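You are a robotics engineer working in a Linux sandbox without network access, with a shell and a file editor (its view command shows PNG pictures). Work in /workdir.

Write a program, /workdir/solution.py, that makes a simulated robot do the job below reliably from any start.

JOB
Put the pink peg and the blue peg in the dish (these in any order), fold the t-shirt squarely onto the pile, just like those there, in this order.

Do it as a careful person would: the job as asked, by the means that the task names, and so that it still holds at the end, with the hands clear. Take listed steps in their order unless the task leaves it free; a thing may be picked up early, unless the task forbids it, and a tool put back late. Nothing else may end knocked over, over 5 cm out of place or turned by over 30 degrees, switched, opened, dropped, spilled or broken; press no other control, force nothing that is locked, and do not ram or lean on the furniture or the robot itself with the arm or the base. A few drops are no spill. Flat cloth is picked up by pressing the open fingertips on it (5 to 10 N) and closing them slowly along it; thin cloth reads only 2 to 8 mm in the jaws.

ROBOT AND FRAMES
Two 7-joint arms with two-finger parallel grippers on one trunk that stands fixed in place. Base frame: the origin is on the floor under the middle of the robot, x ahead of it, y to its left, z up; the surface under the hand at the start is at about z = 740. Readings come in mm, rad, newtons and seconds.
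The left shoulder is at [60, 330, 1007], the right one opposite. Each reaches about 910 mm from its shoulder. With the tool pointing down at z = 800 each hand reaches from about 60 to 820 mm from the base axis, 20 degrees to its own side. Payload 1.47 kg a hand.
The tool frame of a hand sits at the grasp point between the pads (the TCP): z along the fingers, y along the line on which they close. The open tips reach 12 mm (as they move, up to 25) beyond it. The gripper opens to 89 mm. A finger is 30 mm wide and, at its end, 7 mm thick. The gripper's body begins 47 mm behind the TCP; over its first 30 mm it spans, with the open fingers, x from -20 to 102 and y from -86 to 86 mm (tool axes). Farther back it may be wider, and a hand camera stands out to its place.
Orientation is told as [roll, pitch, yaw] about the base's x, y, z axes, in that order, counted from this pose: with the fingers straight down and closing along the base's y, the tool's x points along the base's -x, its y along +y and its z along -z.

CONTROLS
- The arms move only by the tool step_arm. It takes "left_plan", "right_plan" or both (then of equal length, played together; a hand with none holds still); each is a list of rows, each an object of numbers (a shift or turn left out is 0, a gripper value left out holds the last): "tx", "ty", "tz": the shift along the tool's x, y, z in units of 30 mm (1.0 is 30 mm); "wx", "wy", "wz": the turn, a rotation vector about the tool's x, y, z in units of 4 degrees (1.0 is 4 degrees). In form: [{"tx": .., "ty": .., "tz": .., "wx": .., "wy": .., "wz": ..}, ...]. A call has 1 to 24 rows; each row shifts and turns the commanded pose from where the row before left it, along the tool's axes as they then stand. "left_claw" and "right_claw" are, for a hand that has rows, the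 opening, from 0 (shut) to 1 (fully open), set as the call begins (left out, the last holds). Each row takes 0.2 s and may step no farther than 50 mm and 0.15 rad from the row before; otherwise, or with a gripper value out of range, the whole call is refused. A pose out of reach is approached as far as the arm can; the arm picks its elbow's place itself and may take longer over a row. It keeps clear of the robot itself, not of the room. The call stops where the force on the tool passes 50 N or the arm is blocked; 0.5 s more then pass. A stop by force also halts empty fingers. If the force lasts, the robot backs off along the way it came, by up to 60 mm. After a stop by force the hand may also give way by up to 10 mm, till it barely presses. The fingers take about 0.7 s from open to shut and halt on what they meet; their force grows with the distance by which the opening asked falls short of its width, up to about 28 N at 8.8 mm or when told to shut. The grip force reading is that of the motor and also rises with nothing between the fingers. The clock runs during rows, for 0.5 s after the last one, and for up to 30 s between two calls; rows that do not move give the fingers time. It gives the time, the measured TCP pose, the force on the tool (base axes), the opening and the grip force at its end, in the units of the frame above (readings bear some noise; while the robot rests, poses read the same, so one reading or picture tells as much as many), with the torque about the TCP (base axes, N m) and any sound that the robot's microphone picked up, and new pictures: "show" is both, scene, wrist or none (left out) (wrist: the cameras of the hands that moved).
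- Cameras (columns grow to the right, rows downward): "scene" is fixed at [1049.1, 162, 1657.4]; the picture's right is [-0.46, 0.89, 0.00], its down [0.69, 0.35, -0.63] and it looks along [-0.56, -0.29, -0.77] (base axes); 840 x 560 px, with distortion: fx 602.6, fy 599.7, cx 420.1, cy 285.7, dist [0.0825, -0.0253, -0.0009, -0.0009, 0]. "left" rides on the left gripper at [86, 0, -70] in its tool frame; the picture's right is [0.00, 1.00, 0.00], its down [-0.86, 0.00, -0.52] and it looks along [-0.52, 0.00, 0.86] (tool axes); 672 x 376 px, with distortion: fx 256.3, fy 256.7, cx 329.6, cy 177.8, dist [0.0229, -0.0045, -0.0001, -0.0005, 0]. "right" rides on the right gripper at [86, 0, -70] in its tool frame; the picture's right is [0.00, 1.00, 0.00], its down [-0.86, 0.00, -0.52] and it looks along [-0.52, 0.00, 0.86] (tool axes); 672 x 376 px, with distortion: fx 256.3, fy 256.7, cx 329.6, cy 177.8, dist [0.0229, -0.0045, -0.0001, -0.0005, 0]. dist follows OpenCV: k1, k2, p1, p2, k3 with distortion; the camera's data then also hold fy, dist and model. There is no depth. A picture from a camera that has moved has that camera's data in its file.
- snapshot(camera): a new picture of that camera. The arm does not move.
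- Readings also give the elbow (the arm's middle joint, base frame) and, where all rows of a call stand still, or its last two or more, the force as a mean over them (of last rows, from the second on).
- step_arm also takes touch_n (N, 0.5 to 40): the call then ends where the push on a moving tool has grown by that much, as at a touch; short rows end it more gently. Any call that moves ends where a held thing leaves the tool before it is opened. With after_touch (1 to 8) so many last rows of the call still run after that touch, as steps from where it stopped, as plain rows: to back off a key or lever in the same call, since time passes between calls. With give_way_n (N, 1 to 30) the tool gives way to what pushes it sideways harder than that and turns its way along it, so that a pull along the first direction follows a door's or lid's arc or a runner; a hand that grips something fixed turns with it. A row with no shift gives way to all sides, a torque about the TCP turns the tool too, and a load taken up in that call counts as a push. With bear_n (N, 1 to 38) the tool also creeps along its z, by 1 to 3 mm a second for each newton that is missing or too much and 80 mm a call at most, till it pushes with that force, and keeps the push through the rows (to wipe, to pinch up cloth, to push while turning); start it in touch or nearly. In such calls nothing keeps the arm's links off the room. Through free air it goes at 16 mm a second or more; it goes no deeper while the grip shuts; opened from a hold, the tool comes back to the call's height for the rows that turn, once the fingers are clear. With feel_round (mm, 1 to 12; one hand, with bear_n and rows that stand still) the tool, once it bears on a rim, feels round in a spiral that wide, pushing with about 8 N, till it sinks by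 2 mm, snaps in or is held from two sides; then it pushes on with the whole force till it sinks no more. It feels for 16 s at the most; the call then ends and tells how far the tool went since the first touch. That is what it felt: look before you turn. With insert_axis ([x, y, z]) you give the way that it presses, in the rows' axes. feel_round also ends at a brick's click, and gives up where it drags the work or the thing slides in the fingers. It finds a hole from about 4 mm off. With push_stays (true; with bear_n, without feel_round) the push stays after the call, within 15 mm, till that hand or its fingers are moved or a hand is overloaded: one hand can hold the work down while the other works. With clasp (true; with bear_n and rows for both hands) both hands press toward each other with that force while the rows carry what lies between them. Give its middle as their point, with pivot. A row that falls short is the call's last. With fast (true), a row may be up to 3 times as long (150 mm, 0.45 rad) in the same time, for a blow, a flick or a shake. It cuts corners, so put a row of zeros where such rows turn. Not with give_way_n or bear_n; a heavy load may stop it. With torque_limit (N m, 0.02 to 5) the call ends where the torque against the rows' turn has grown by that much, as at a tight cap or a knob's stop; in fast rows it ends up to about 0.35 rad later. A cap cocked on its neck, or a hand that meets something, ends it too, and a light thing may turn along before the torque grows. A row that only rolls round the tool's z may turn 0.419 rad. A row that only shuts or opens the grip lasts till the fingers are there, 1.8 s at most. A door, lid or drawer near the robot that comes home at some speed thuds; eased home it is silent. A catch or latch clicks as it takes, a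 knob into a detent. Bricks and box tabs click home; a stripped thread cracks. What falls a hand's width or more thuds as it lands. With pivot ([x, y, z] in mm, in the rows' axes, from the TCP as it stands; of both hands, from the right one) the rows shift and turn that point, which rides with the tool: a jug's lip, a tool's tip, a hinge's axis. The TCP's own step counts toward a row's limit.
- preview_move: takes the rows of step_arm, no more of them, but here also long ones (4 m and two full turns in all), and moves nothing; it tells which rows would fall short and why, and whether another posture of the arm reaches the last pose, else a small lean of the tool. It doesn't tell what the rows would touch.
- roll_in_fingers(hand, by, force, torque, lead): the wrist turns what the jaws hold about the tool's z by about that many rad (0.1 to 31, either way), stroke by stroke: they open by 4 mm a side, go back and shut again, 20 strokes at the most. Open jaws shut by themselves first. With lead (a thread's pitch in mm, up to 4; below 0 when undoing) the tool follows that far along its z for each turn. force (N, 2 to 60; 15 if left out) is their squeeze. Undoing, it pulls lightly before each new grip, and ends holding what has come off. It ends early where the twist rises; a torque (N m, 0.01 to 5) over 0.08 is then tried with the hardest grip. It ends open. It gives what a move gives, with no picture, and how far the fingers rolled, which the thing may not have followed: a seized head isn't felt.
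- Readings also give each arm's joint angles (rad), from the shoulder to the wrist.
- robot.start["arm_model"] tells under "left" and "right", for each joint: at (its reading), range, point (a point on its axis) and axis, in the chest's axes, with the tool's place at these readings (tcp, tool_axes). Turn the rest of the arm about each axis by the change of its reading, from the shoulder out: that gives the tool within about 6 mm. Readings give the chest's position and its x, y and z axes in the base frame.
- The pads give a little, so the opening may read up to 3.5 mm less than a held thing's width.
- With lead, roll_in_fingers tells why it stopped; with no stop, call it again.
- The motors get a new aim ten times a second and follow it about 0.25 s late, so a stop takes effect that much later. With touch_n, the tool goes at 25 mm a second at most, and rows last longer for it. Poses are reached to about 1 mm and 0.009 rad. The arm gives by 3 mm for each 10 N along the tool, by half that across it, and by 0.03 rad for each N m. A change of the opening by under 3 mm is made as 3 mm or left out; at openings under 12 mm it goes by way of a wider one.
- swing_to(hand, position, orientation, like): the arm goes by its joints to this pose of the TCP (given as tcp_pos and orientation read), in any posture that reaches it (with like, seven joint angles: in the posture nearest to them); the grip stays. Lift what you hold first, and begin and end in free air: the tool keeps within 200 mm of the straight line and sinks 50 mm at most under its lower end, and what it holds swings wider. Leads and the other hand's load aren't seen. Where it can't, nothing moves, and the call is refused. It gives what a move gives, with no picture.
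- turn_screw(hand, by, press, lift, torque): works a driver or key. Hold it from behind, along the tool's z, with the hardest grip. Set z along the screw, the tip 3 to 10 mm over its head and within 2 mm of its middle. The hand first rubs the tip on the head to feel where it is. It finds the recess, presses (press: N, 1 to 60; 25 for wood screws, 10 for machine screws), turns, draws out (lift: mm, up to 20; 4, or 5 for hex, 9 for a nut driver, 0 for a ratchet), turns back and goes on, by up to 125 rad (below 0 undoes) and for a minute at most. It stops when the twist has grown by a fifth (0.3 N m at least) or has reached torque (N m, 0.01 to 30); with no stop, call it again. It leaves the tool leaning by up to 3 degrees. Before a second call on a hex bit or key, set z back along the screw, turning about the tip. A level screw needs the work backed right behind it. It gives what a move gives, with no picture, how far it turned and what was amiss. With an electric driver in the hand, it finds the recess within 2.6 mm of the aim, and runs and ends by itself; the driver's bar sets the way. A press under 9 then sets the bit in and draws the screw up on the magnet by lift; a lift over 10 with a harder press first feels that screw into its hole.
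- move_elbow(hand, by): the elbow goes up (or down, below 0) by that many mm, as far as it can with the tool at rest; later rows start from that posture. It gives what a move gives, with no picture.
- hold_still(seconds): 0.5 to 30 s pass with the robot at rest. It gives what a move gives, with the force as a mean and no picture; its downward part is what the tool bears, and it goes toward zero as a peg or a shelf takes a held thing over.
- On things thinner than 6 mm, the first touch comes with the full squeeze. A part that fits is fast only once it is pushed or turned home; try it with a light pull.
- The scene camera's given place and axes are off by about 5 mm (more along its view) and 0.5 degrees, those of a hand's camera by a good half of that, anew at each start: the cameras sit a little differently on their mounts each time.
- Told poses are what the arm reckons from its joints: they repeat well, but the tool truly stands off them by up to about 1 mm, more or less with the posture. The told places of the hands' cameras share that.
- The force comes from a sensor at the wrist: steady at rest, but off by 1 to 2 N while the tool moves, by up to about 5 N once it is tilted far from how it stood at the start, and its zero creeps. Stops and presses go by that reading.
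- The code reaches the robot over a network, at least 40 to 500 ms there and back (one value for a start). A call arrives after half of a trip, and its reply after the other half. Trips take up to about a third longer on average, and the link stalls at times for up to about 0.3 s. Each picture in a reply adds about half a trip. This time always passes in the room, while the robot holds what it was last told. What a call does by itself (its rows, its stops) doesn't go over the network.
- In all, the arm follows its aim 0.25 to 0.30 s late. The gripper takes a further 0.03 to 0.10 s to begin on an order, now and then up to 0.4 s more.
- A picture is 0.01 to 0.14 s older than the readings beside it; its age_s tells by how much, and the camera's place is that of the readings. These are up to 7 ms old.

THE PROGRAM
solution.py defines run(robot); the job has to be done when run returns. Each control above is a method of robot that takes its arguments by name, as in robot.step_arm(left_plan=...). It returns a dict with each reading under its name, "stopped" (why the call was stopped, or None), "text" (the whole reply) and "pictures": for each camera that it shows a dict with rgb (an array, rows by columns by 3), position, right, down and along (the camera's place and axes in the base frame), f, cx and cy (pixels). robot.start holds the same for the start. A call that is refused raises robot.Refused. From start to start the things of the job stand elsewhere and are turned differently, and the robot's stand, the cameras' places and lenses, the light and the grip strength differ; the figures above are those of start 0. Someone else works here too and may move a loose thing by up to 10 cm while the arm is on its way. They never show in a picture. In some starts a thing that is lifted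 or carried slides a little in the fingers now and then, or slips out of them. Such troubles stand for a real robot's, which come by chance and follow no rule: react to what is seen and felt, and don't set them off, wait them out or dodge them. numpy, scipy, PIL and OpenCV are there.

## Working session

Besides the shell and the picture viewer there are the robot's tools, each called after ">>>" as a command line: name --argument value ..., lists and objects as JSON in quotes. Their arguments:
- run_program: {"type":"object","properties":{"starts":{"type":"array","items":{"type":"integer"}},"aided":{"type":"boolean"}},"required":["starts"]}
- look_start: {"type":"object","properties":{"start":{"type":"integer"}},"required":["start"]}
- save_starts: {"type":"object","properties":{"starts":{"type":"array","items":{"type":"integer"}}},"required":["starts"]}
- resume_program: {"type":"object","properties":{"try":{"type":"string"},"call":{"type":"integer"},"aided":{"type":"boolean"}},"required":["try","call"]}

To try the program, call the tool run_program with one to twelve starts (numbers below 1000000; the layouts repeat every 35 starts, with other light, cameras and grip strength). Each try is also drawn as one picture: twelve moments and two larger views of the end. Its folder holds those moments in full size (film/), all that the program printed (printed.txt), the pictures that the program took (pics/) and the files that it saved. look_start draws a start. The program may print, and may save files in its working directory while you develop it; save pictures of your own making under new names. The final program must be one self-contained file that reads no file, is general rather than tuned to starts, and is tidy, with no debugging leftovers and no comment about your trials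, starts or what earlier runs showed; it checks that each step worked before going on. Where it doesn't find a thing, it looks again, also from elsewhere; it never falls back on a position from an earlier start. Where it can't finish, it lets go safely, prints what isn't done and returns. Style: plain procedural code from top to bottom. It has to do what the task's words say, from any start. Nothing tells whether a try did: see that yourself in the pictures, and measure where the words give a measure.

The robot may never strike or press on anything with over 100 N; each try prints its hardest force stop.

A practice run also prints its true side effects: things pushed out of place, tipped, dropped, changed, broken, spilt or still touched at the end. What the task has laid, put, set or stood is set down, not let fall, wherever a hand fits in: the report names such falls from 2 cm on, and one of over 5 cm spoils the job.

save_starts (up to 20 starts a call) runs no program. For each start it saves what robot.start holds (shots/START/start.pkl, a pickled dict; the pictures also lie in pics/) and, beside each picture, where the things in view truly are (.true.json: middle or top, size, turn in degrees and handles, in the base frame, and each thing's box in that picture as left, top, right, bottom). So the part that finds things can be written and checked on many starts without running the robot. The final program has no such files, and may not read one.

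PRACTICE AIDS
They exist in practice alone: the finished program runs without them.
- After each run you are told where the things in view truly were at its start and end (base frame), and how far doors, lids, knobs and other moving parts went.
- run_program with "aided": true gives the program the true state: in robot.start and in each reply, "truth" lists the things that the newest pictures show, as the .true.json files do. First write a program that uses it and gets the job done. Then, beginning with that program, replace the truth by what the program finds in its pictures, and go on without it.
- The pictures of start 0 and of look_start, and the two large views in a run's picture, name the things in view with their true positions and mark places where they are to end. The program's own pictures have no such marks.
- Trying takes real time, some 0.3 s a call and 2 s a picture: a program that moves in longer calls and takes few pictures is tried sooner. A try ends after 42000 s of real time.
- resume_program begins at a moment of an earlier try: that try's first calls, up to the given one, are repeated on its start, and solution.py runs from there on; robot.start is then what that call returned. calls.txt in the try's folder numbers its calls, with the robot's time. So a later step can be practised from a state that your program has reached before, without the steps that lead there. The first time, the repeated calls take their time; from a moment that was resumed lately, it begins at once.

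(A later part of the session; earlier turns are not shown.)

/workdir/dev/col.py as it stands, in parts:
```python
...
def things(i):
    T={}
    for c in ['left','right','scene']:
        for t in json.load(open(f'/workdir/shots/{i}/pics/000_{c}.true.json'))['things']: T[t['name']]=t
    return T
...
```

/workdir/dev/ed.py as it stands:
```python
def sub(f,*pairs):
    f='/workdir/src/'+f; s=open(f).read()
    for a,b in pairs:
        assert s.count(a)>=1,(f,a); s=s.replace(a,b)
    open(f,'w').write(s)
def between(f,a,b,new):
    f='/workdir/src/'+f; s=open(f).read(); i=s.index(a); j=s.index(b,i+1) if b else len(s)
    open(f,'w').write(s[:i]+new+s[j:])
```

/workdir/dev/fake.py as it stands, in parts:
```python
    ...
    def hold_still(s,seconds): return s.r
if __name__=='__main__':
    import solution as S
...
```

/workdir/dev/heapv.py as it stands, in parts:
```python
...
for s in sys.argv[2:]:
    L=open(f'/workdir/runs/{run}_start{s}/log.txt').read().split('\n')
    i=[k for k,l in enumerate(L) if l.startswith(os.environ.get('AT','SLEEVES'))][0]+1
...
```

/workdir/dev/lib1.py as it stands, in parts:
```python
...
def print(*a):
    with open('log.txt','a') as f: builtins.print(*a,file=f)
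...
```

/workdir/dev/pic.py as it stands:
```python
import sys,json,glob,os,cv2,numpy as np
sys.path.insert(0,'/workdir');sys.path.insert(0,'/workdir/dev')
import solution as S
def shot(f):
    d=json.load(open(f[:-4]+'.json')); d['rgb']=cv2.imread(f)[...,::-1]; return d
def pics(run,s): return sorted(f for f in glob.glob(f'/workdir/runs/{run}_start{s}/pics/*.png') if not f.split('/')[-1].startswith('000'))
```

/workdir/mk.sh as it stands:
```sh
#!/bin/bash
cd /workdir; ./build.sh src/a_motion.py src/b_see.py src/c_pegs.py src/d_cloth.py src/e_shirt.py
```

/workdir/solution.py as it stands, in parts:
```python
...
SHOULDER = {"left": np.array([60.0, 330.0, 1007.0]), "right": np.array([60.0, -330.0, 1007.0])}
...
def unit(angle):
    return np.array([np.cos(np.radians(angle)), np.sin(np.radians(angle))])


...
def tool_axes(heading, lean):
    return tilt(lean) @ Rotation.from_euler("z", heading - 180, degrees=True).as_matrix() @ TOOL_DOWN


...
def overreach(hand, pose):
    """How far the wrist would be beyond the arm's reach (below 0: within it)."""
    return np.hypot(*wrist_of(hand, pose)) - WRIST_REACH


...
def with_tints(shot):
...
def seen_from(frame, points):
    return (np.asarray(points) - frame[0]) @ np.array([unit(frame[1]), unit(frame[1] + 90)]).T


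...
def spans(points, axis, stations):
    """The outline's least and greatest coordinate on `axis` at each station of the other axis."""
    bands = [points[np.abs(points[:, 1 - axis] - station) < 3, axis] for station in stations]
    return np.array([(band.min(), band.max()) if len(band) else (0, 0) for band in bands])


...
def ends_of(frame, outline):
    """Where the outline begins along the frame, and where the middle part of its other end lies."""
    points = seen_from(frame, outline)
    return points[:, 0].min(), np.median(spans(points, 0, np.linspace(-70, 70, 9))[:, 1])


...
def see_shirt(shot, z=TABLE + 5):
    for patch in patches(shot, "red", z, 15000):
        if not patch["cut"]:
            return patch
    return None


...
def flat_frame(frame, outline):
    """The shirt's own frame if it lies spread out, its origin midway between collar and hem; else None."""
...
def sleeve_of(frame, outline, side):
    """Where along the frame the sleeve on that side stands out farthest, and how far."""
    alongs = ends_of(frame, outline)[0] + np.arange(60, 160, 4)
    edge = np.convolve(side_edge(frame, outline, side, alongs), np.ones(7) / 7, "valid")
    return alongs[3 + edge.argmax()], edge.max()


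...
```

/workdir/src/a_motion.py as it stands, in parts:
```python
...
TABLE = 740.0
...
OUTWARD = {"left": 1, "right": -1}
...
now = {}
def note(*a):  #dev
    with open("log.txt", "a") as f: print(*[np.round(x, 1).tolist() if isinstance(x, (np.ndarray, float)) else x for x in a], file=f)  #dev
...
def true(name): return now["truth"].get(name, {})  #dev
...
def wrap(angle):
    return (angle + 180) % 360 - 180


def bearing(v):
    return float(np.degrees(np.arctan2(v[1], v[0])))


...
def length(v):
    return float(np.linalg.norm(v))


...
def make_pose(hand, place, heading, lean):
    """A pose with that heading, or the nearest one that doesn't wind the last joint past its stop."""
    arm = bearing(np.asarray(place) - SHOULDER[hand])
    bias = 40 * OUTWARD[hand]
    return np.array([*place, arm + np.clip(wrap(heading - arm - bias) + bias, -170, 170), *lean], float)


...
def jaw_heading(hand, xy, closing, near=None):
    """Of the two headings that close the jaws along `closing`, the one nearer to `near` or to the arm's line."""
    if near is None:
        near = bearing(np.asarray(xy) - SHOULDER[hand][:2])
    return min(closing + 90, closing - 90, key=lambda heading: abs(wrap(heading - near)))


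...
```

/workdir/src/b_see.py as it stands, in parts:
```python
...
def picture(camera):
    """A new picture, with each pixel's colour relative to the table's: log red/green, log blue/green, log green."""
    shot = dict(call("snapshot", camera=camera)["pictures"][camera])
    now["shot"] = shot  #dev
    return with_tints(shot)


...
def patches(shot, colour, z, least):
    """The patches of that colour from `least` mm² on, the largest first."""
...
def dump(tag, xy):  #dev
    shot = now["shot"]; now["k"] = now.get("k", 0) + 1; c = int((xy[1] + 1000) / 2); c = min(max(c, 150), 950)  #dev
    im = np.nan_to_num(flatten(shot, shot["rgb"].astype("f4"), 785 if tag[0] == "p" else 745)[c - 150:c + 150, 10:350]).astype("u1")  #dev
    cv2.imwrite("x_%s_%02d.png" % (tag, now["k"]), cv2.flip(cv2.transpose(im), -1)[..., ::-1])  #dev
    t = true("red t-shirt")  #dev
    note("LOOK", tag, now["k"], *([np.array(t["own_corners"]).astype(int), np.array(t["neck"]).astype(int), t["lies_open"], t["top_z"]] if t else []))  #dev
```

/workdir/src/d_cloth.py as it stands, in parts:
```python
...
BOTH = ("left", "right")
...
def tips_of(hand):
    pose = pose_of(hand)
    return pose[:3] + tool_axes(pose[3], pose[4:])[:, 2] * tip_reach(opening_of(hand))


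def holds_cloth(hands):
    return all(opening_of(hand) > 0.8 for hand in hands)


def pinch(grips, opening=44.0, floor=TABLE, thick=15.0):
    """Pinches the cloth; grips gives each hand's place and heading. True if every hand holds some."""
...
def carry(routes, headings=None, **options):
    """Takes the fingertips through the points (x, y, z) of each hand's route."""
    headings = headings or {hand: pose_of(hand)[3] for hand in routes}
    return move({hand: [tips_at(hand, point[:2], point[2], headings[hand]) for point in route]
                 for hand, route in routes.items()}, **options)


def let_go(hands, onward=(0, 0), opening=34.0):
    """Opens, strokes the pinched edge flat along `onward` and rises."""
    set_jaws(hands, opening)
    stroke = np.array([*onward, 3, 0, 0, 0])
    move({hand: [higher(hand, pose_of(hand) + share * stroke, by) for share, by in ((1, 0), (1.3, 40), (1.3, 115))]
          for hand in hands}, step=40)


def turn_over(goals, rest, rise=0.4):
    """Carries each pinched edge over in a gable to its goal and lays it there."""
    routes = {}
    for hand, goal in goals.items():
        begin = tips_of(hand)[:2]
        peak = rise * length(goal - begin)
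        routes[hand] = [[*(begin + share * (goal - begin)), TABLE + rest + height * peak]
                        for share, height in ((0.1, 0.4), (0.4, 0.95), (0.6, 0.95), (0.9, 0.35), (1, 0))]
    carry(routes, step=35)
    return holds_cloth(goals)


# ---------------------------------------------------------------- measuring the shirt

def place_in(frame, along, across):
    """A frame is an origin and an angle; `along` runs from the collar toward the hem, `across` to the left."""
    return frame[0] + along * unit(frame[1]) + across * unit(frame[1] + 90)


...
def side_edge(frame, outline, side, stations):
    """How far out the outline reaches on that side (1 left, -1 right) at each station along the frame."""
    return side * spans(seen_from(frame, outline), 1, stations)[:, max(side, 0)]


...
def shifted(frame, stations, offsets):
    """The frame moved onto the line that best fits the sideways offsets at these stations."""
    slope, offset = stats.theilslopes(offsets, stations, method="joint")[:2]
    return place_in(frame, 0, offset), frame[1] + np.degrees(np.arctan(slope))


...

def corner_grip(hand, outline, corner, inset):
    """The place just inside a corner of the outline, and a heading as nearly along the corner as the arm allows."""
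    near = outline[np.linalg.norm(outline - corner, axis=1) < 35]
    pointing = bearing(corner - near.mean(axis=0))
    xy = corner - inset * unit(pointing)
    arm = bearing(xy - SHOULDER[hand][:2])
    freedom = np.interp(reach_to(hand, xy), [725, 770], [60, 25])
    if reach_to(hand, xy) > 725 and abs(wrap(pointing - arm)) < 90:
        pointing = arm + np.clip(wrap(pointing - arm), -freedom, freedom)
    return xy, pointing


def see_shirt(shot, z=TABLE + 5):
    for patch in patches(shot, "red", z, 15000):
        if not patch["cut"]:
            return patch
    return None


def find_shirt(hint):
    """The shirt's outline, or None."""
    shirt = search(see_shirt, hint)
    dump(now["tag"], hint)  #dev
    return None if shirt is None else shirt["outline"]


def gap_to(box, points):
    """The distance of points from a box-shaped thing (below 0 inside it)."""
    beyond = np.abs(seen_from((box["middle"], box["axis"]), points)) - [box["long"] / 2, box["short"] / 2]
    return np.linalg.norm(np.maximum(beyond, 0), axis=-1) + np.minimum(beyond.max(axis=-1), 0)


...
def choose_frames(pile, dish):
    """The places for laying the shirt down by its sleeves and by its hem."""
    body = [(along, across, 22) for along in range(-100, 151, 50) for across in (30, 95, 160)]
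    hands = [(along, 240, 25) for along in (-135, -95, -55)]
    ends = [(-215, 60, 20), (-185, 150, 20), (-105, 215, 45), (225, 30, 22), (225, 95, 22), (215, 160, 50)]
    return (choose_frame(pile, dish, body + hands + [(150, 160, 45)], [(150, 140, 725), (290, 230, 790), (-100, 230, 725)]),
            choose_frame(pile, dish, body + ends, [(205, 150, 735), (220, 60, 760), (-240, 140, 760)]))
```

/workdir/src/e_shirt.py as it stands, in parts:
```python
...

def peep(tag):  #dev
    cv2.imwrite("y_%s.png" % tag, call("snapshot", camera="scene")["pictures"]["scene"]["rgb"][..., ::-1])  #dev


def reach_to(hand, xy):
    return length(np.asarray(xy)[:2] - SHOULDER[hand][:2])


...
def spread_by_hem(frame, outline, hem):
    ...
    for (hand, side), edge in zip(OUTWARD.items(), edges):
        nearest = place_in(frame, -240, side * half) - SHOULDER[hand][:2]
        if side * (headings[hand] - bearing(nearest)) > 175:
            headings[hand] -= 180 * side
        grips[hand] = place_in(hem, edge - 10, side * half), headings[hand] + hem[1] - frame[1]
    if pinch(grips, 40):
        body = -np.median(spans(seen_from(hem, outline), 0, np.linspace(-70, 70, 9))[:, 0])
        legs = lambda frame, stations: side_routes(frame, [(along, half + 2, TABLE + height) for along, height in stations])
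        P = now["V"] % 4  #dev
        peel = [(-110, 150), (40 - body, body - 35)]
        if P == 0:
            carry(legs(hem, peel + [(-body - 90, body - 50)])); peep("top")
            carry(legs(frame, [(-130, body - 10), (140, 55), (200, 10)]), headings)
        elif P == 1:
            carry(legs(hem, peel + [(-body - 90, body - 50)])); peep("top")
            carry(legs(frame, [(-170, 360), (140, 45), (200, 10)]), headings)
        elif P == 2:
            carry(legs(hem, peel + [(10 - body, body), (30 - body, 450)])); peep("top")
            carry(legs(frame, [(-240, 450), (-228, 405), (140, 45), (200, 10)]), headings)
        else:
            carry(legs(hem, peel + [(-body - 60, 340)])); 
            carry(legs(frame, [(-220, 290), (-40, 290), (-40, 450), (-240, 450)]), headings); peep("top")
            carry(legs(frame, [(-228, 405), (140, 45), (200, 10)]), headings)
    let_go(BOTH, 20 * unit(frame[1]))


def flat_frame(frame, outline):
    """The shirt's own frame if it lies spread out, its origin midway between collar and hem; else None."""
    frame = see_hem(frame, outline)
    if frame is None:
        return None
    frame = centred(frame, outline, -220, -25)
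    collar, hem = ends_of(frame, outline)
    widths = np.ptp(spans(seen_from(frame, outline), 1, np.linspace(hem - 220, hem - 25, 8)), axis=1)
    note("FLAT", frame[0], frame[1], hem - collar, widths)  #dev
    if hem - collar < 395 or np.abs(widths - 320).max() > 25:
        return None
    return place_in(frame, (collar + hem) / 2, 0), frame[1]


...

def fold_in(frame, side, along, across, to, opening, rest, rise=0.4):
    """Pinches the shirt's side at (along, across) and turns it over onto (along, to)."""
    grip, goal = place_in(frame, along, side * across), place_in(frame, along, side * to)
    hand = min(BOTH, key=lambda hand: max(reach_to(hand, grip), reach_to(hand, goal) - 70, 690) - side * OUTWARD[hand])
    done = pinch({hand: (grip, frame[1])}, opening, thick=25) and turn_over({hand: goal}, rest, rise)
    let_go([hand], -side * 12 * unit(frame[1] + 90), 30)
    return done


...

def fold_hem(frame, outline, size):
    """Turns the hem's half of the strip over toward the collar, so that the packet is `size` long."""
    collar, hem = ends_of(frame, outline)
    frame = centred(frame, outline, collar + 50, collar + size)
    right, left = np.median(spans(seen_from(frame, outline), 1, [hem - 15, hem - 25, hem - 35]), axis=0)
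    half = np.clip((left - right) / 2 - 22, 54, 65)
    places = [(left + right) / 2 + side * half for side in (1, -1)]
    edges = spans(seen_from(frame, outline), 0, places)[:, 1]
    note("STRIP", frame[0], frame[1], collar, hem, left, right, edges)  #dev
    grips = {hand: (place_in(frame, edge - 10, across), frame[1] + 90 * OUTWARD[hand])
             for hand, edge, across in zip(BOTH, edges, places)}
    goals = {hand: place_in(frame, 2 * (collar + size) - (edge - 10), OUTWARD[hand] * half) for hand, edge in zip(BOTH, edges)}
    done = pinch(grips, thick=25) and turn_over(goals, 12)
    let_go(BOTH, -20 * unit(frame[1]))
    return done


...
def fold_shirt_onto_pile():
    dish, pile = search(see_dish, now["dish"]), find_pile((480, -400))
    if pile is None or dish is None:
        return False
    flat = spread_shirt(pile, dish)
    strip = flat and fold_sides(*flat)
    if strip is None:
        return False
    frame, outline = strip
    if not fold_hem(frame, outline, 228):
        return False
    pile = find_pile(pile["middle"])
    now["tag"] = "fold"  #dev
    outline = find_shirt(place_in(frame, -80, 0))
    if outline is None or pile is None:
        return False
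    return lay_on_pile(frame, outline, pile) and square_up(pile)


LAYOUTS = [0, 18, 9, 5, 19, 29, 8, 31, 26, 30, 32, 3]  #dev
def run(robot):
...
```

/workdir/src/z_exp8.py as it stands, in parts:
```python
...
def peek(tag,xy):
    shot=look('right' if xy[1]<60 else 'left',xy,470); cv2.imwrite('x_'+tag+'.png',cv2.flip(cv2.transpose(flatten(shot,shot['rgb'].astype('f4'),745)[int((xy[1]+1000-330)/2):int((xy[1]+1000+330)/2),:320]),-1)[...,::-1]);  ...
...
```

View /workdir/viz/a.jpg

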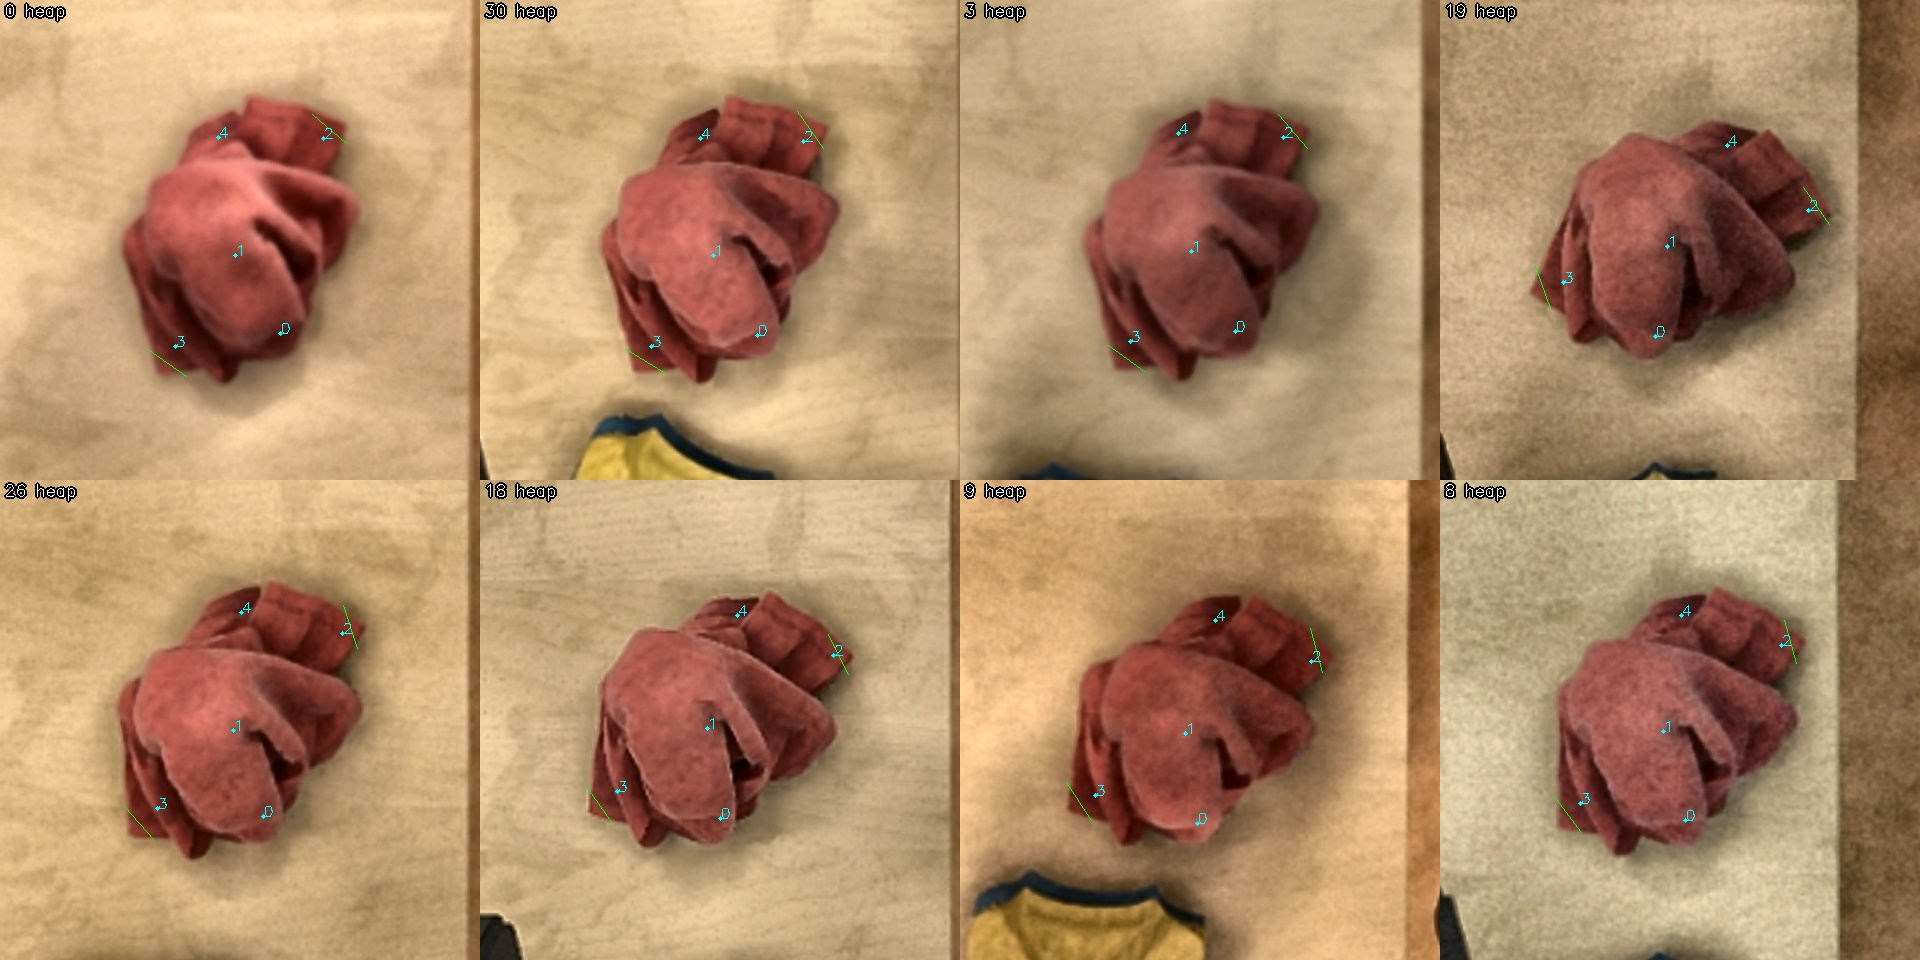

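```bash
cd /workdir
sed -n '/^SIDE 1 hem/,/^STRIP/p' runs/012_start30/log.txt | grep -E "step|SHORT" | cut -c1-170 | head -12; grep -E "^DISH" runs/012_start30/log.txt | tail -1
cat > /tmp/c.py <<'E'
import sys;sys.path.insert(0,'/workdir/dev')
from pic import *
S.note=lambda *a:None
def look_pic(run,s,tag,k=0):
    L=open(f'/workdir/runs/{run}_start{s}/log.txt').read().split('\n')
    i=[j for j,l in enumerate(L) if l.startswith('LOOK '+tag)]
    if len(i)<=k: return None
    return S.with_tints(shot(pics(run,s)[sum('PIC' in l for l in L[:i[k]])-1]))
if __name__=='__main__':
  for run,ss in (('012',[0,19,26,18,29,30,9,8,32,5,31,3]),('011',[0,8,14,30,32])):
    for s in ss:
        o=S.see_shirt(look_pic(run,s,'flat'))['outline']; fr=S.flat_frame((np.array([480.,0]),-10),o)
        p=S.seen_from(fr,o); hem=S.ends_of(fr,o)[1]
        print(run,s,(hem-S.spans(p,0,[-150,-100,-50,0,50,100,150])[:,0]).astype(int),[np.array(S.sleeve_of(fr,o,d)).astype(int).tolist() for d in (-1,1)])
E
python /tmp/c.py; python - <<'E'
import sys;sys.path.insert(0,'/workdir')
import solution as S,numpy as np
for z in (802,832,950,1020):
  for mx in (55,65,75,85):
    best=0
    for d in range(800,960,2):
      for sl in range(30,mx+1,5):
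        lean=sl*S.unit(-70); pl=np.array([*(S.SHOULDER['left'][:2]+d*S.unit(-70)),z])-S.tool_axes(90,lean)[:,2]*24
        if S.overreach('left',np.array([*pl,90,*lean]))<=0: best=d
    print(z,mx,best,end=' | ')
  print()
E
```

```text
#133 step t=239.9 real=10 l [509, 198, 799, -14, 1, 0] F[3.0, -0.4, 9.4] w25.8  
   SHORT left [504.1, 198.4, 790.0, -14.4, 0.0, 0.0] [509.3, 197.5, 798.8, -14.2, 1.3, 0.1] [0.291, 0.255, -0.003, 2.265, -0.012, 0.6, 0.049]
#134 step t=241.0 real=21 l [507, 198, 795, -14, 1, 0] F[-0.6, 0.0, 6.2] w25.5 stopped in row 2 (left hand): the force on the tool changed by as much as was asked; the co
#135 step t=242.0 real=6 l [506, 197, 795, -14, 0, 0] F[0.5, -1.3, 4.7] w25.2  
#136 step t=243.3 real=11 l [506, 196, 796, -15, 1, 0] F[-1.8, -1.5, 8.6] w0.0  
#137 step t=245.1 real=17 l [506, 196, 797, -15, 0, 0] F[-0.9, -0.9, 2.0] w29.6  
#138 step t=246.9 real=11 l [502, 184, 912, -15, 0, 0] F[-0.5, -0.1, 0.2] w29.9  
#144 step t=261.3 real=9 l [503, 195, 804, -14, 0, 0] F[-1.1, 0.7, 3.0] w36.0 stopped in row 5 (left hand): the force on the tool passed its limit at 50 N (the readings a
#145 step t=262.5 real=7 l [503, 195, 804, -14, 0, 0] F[-1.2, 0.1, 1.6] w36.0 stopped in row 2 (left hand): the force on the tool changed by as much as was asked; the com
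#146 step t=263.5 real=6 l [504, 195, 804, -14, 0, 0] F[-2.4, 0.1, 4.3] w36.0  
#147 step t=264.8 real=19 l [504, 195, 804, -14, 0, 0] F[-0.7, 0.8, 3.6] w0.0  
#148 step t=266.2 real=11 l [504, 195, 805, -14, 0, 0] F[-0.6, 1.1, 5.6] w29.9  
DISH [561.8, 275.9] 66.8 149.9 90.0 [561.0, 275.0, 760.0] -113.0
012 0 [368 398 400 392 380 369 353] [[-110, 233], [-110, 240]]
012 19 [371 401 421 413 424 397 374] [[-93, 245], [-93, 232]]
012 26 [373 400 422 409 418 391 369] [[-95, 244], [-95, 240]]
012 18 [370 396 420 406 404 385 367] [[-94, 189], [-94, 237]]
012 29 [387 412 430 411 397 390 378] [[-109, 187], [-109, 234]]
012 30 [367 398 404 396 393 384 364] [[-118, 191], [-122, 205]]
012 9 [379 403 425 411 423 397 371] [[-93, 198], [-73, 201]]
012 8 [385 407 431 421 428 405 384] [[-132, 190], [-96, 204]]
012 32 [369 396 419 408 416 391 362] [[-82, 200], [-74, 198]]
012 5 [383 409 429 417 431 404 387] [[-103, 199], [-103, 236]]
012 31 [380 402 427 412 409 393 377] [[-121, 207], [-105, 233]]
012 3 [380 403 421 410 416 394 375] [[-115, 196], [-83, 196]]
011 0 [380 406 427 415 422 396 381] [[-101, 205], [-97, 218]]
011 8 [386 407 426 415 426 399 382] [[-89, 207], [-97, 210]]
011 14 [391 412 434 420 429 407 387] [[-89, 193], [-101, 225]]
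011 30 [381 404 423 410 422 399 375] [[-109, 195], [-109, 233]]
011 32 [371 394 421 407 418 391 367] [[-82, 198], [-78, 190]]
802 55 878 | 802 65 880 | 802 75 880 | 802 85 880 | 
832 55 884 | 832 65 888 | 832 75 888 | 832 85 888 | 
950 55 888 | 950 65 900 | 950 75 902 | 950 85 902 | 
1020 55 880 | 1020 65 898 | 1020 75 904 | 1020 85 904 | 
```

```bash
cd /workdir && PYTHONPATH=dev python - <<'E'
from ed import *
sub('a_motion.py',
("""    arm = bearing(np.asarray(place) - SHOULDER[hand])
    bias = 40 * OUTWARD[hand]
    return np.array([*place, arm + np.clip(wrap(heading - arm - bias) + bias, -170, 170), *lean], float)
""","""    arm = bearing(np.asarray(place) - SHOULDER[hand])
    return np.array([*place, np.clip(heading, arm - 170, arm + 170), *lean], float)
"""),
("    return min(closing + 90, closing - 90, key=lambda heading: abs(wrap(heading - near)))","    return near + wrap(2 * (closing + 90 - near)) / 2"),
)
between('d_cloth.py','def corner_grip','def see_shirt','''def corner_grip(hand, outline, corner, inset):
    """The place just inside a corner of the outline, and a heading as nearly along the corner as the arm allows."""
    near = outline[np.linalg.norm(outline - corner, axis=1) < 35]
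    pointing = bearing(corner - near.mean(axis=0))
    xy = corner - inset * unit(pointing)
    arm = bearing(xy - SHOULDER[hand][:2])
    turn = wrap(pointing - arm - 40) + 40
    if reach_to(hand, xy) > 725 and abs(turn) < 90:
        freedom = np.interp(reach_to(hand, xy), [725, 770], [60, 25])
        turn = np.clip(turn, -freedom, freedom)
    return xy, arm + turn


''')
between('d_cloth.py','def turn_over','# ---------------------------------------------------------------- measuring','''def turn_over(goals, rest, peek=None):
    """Carries each pinched edge over in a gable to its goal and lays it there."""
    routes = {}
    for hand, goal in goals.items():
        begin = tips_of(hand)[:2]
        peak = 0.4 * length(goal - begin)
        routes[hand] = [[*(begin + share * (goal - begin)), TABLE + rest + height * peak]
                        for share, height in ((0.1, 0.4), (0.4, 0.95), (0.6, 0.95), (0.88, 0.42), (1, 0))]
    if peek:  #dev
        carry({hand: route[:-1] for hand, route in routes.items()}, step=35); peek(); routes = {hand: route[-1:] for hand, route in routes.items()}  #dev
    carry(routes, step=35)
    return holds_cloth(goals)


''')
sub('d_cloth.py',("ends = [(-215, 60, 20), (-185, 150, 20), (-105, 215, 45),","ends = [(-215, 60, 20), (-185, 150, 20), (-95, 235, 40), (-35, 195, 25),"))
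between('e_shirt.py',"        P = now[\"V\"] % 4","    let_go(BOTH, 20 * unit(frame[1]))","""        if body > 340:
            carry(legs(hem, [(-110, 150), (-300, 360), (-380, 450)]))
            carry(legs(frame, [(-240, 450), (-228, 405), (140, 45), (200, 10)]), headings)
        elif now["V"] % 2 == 0:
            carry(legs(hem, [(-110, 150), (40 - body, body - 35), (-body - 90, body - 50)]))
            carry(legs(frame, [(-130, body - 10), (140, 55), (200, 10)]), headings)
        else:
            carry(legs(hem, [(-110, 150), (40 - body, body - 35), (10 - body, body), (30 - body, 450)]))
            carry(legs(frame, [(-240, 450), (-228, 405), (140, 45), (200, 10)]), headings)
""")
sub('e_shirt.py',("""    note("FLAT", frame[0], frame[1], hem - collar, widths)  #dev
    if hem - collar < 395 or np.abs(widths - 320).max() > 25:
""","""    neck = spans(seen_from(frame, outline), 0, np.arange(-60, 61, 6))[:, 0]
    note("FLAT", frame[0], frame[1], hem - collar, widths, neck[:5].min() - neck[10], neck[-5:].min() - neck[10])  #dev
    if hem - collar < 395 or np.abs(widths - 320).max() > 25 or max(neck[:5].min(), neck[-5:].min()) > neck[10] + 3:
"""))
between('e_shirt.py','def fold_in','def fold_hem','''def fold_in(frame, side, grip, goal, opening, rest, peek=False):
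    """Pinches the shirt's side at `grip` (along, across) and turns it over onto `goal`."""
    grip, goal = (place_in(frame, along, side * across) for along, across in (grip, goal))
    hand = min(BOTH, key=lambda hand: max(reach_to(hand, grip), reach_to(hand, goal) - 70, 690) - side * OUTWARD[hand])
    def glance():  #dev
        red = patches(picture(hand), "red", TABLE + 8, 5000); dump("held", frame[0])  #dev
        if red: note("HELD", side, side_edge(frame, np.vstack([r["outline"] for r in red]), side, [-180, -120, -60, 0]).astype(int))  #dev
    done = pinch({hand: (grip, frame[1])}, opening, thick=25) and turn_over({hand: goal}, rest, glance if peek else None)
    let_go([hand], -side * 8 * unit(frame[1] + 90), 30)
    return done


def side_grip(frame, outline, side, alongs, inset, things):
    """The outermost place (along, across) inside that side's edge where the fingers are clear of the things."""
    edge = np.convolve(side_edge(frame, outline, side, alongs), np.ones(5) / 5, "valid")
    places = [(along, out - inset - extra) for along, out in zip(alongs[2:], edge) for extra in range(0, 60, 4)]
    room = lambda place: min(gap_to(thing, place_in(frame, place[0], side * place[1])) for thing in things)
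    return np.array(max(places, key=lambda place: place[1] + 3 * min(0, room(place) - 45)))


def fold_sides(frame, outline, things):
    """Folds both sides onto the back. Gives the frame and the outline of the strip, or None."""
    stations = np.linspace(-30, 180, 15)
    collar, hem = ends_of(frame, outline)
    for side in (-1, 1):
        for k, part in enumerate(("sleeve", "hem")):
            now["tag"] = "side" + "rl"[side > 0] + str(k + 2)  #dev
            for inset, opening in ((8, 24), (12, 36)) if part == "sleeve" else ((12, 34), (18, 44)):
                if part == "hem":
                    grip = side_grip(frame, outline, side, np.arange(hem - 90, hem - 8, 4), inset, things)
                    done = fold_in(frame, side, grip, (hem - 22, -5), opening, 11)
                else:
                    grip = side_grip(frame, outline, side, np.arange(collar + 80, collar + 165, 4), inset, things)
                    done = fold_in(frame, side, grip, (grip[0], 2 * 90 - grip[1] + opening / 2), opening, 20, True)
                before, outline = outline, find_shirt(frame[0])
                if outline is None:
                    return None
                moved = side_edge(frame, outline, -side, stations) - side_edge(frame, before, -side, stations)
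                frame = shifted(frame, stations, -side * moved)
                note("SIDE", side, part, done, grip, frame[0], frame[1], *[side_edge(frame, outline, s, np.linspace(-180, 180, 7)).astype(int) for s in (1, -1)], true("red t-shirt").get("top_z"))  #dev
                if done:
                    break
    return frame, outline


''')
sub('e_shirt.py',("fold_sides(*flat)","fold_sides(*flat, (pile, dish))"),("LAYOUTS = [0, 18, 9, 5, 19, 29, 8, 31, 26, 30, 32, 3]","LAYOUTS = [0, 18, 9, 5, 29, 3, 30, 31, 8, 26, 32, 10]"))
between('e_shirt.py','def peep','def reach_to','')
E
grep -n "peep\|sleeve_of" src/e_shirt.py; ./mk.sh; python /tmp/t.py 2>&1 | tail -5; grep -E "^(SIDE|HELD|FLAT|STRIP|PACKET|END)" /tmp/fake_start18/log.txt | cut -c1-110; cat dev/frames.py | head -30
```

```text
built
['056_right.png', '069_right.png', '091_right.png', '106_right.png', '119_right.png', '132_right.png', '133_right.png', '146_right.png', '148_right.png', '163_right.png']
Not done: the t-shirt is not folded onto the pile.
FLAT [629.0, 6.0] 0.0 288.0 [372.0, 316.0, 314.0, 314.0, 312.0, 304.0, 306.0, 308.0] -26.0 -24.0
FLAT [678.0, -21.4] -1.0 417.1 [316.1, 316.1, 316.1, 316.1, 316.1, 312.1, 310.1, 310.1] -11.0 15.3
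FLAT [678.0, -21.4] -1.0 417.1 [316.1, 316.1, 316.1, 316.1, 316.1, 312.1, 310.1, 310.1] -11.0 15.3
import sys;sys.path.insert(0,'/workdir');sys.path.insert(0,'/workdir/dev')
import os;os.chdir('/tmp')
import solution as S,numpy as np,pickle,cv2
from mont import mont
from col import things
ims=[]
for i in map(int,sys.argv[1:]):
    T=things(i);y=T['folded yellow t-shirt'];pile=dict(middle=np.array(y['centre'][:2]),axis=y['yaw']+90,long=220,short=182)
    if 'dish' in T: dish=dict(middle=np.array(T['dish']['centre'][:2]),axis=T['dish']['yaw'],long=150,short=90)
    else: t=T['line dish'];dish=dict(middle=np.array(t['top'][:2]),axis=t['yaw'],long=150,short=90)
    S.now['mat']={c:np.array(T[c+' peg']['centre'][:2]) for c in('pink','blue')}
    G,F=S.choose_frames(pile,dish)
    im=np.full((220,400,3),255,'u1');P=lambda p:(int((900-p[1])/4),int((880-p[0])/4))
    def poly(f,pts,c): cv2.polylines(im,[np.array([P(S.place_in(f,a,b)) for a,b in pts])],True,c,1,cv2.LINE_AA)
    for t,c in((pile,(0,160,200)),(dish,(0,160,0))): poly((t['middle'],t['axis']),[(a*t['long']/2,b*t['short']/2) for a,b in((1,1),(1,-1),(-1,-1),(-1,1))],c)
    cv2.circle(im,P(np.mean(list(S.now['mat'].values()),0)),20,(50,80,120))
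    h=[(212,160),(-60,160),(-45,190),(-105,243),(-185,150),(-212,58)];poly(F,h+[(a,-b) for a,b in h[::-1]],(0,0,255))
    h=[(150,160),(-55,160),(-55,240),(-135,240)];poly(G,h+[(a,-b) for a,b in h[::-1]],(255,100,0))
    for s in S.SHOULDER.values(): cv2.circle(im,P(s),12,0)
    cv2.putText(im,f"{i} {F[0].astype(int)} {F[1]} {G[1]}",(5,15),0,.5,0);ims.append(im)
cv2.imwrite('/workdir/viz/a.jpg',mont(ims,5,None,300))
```

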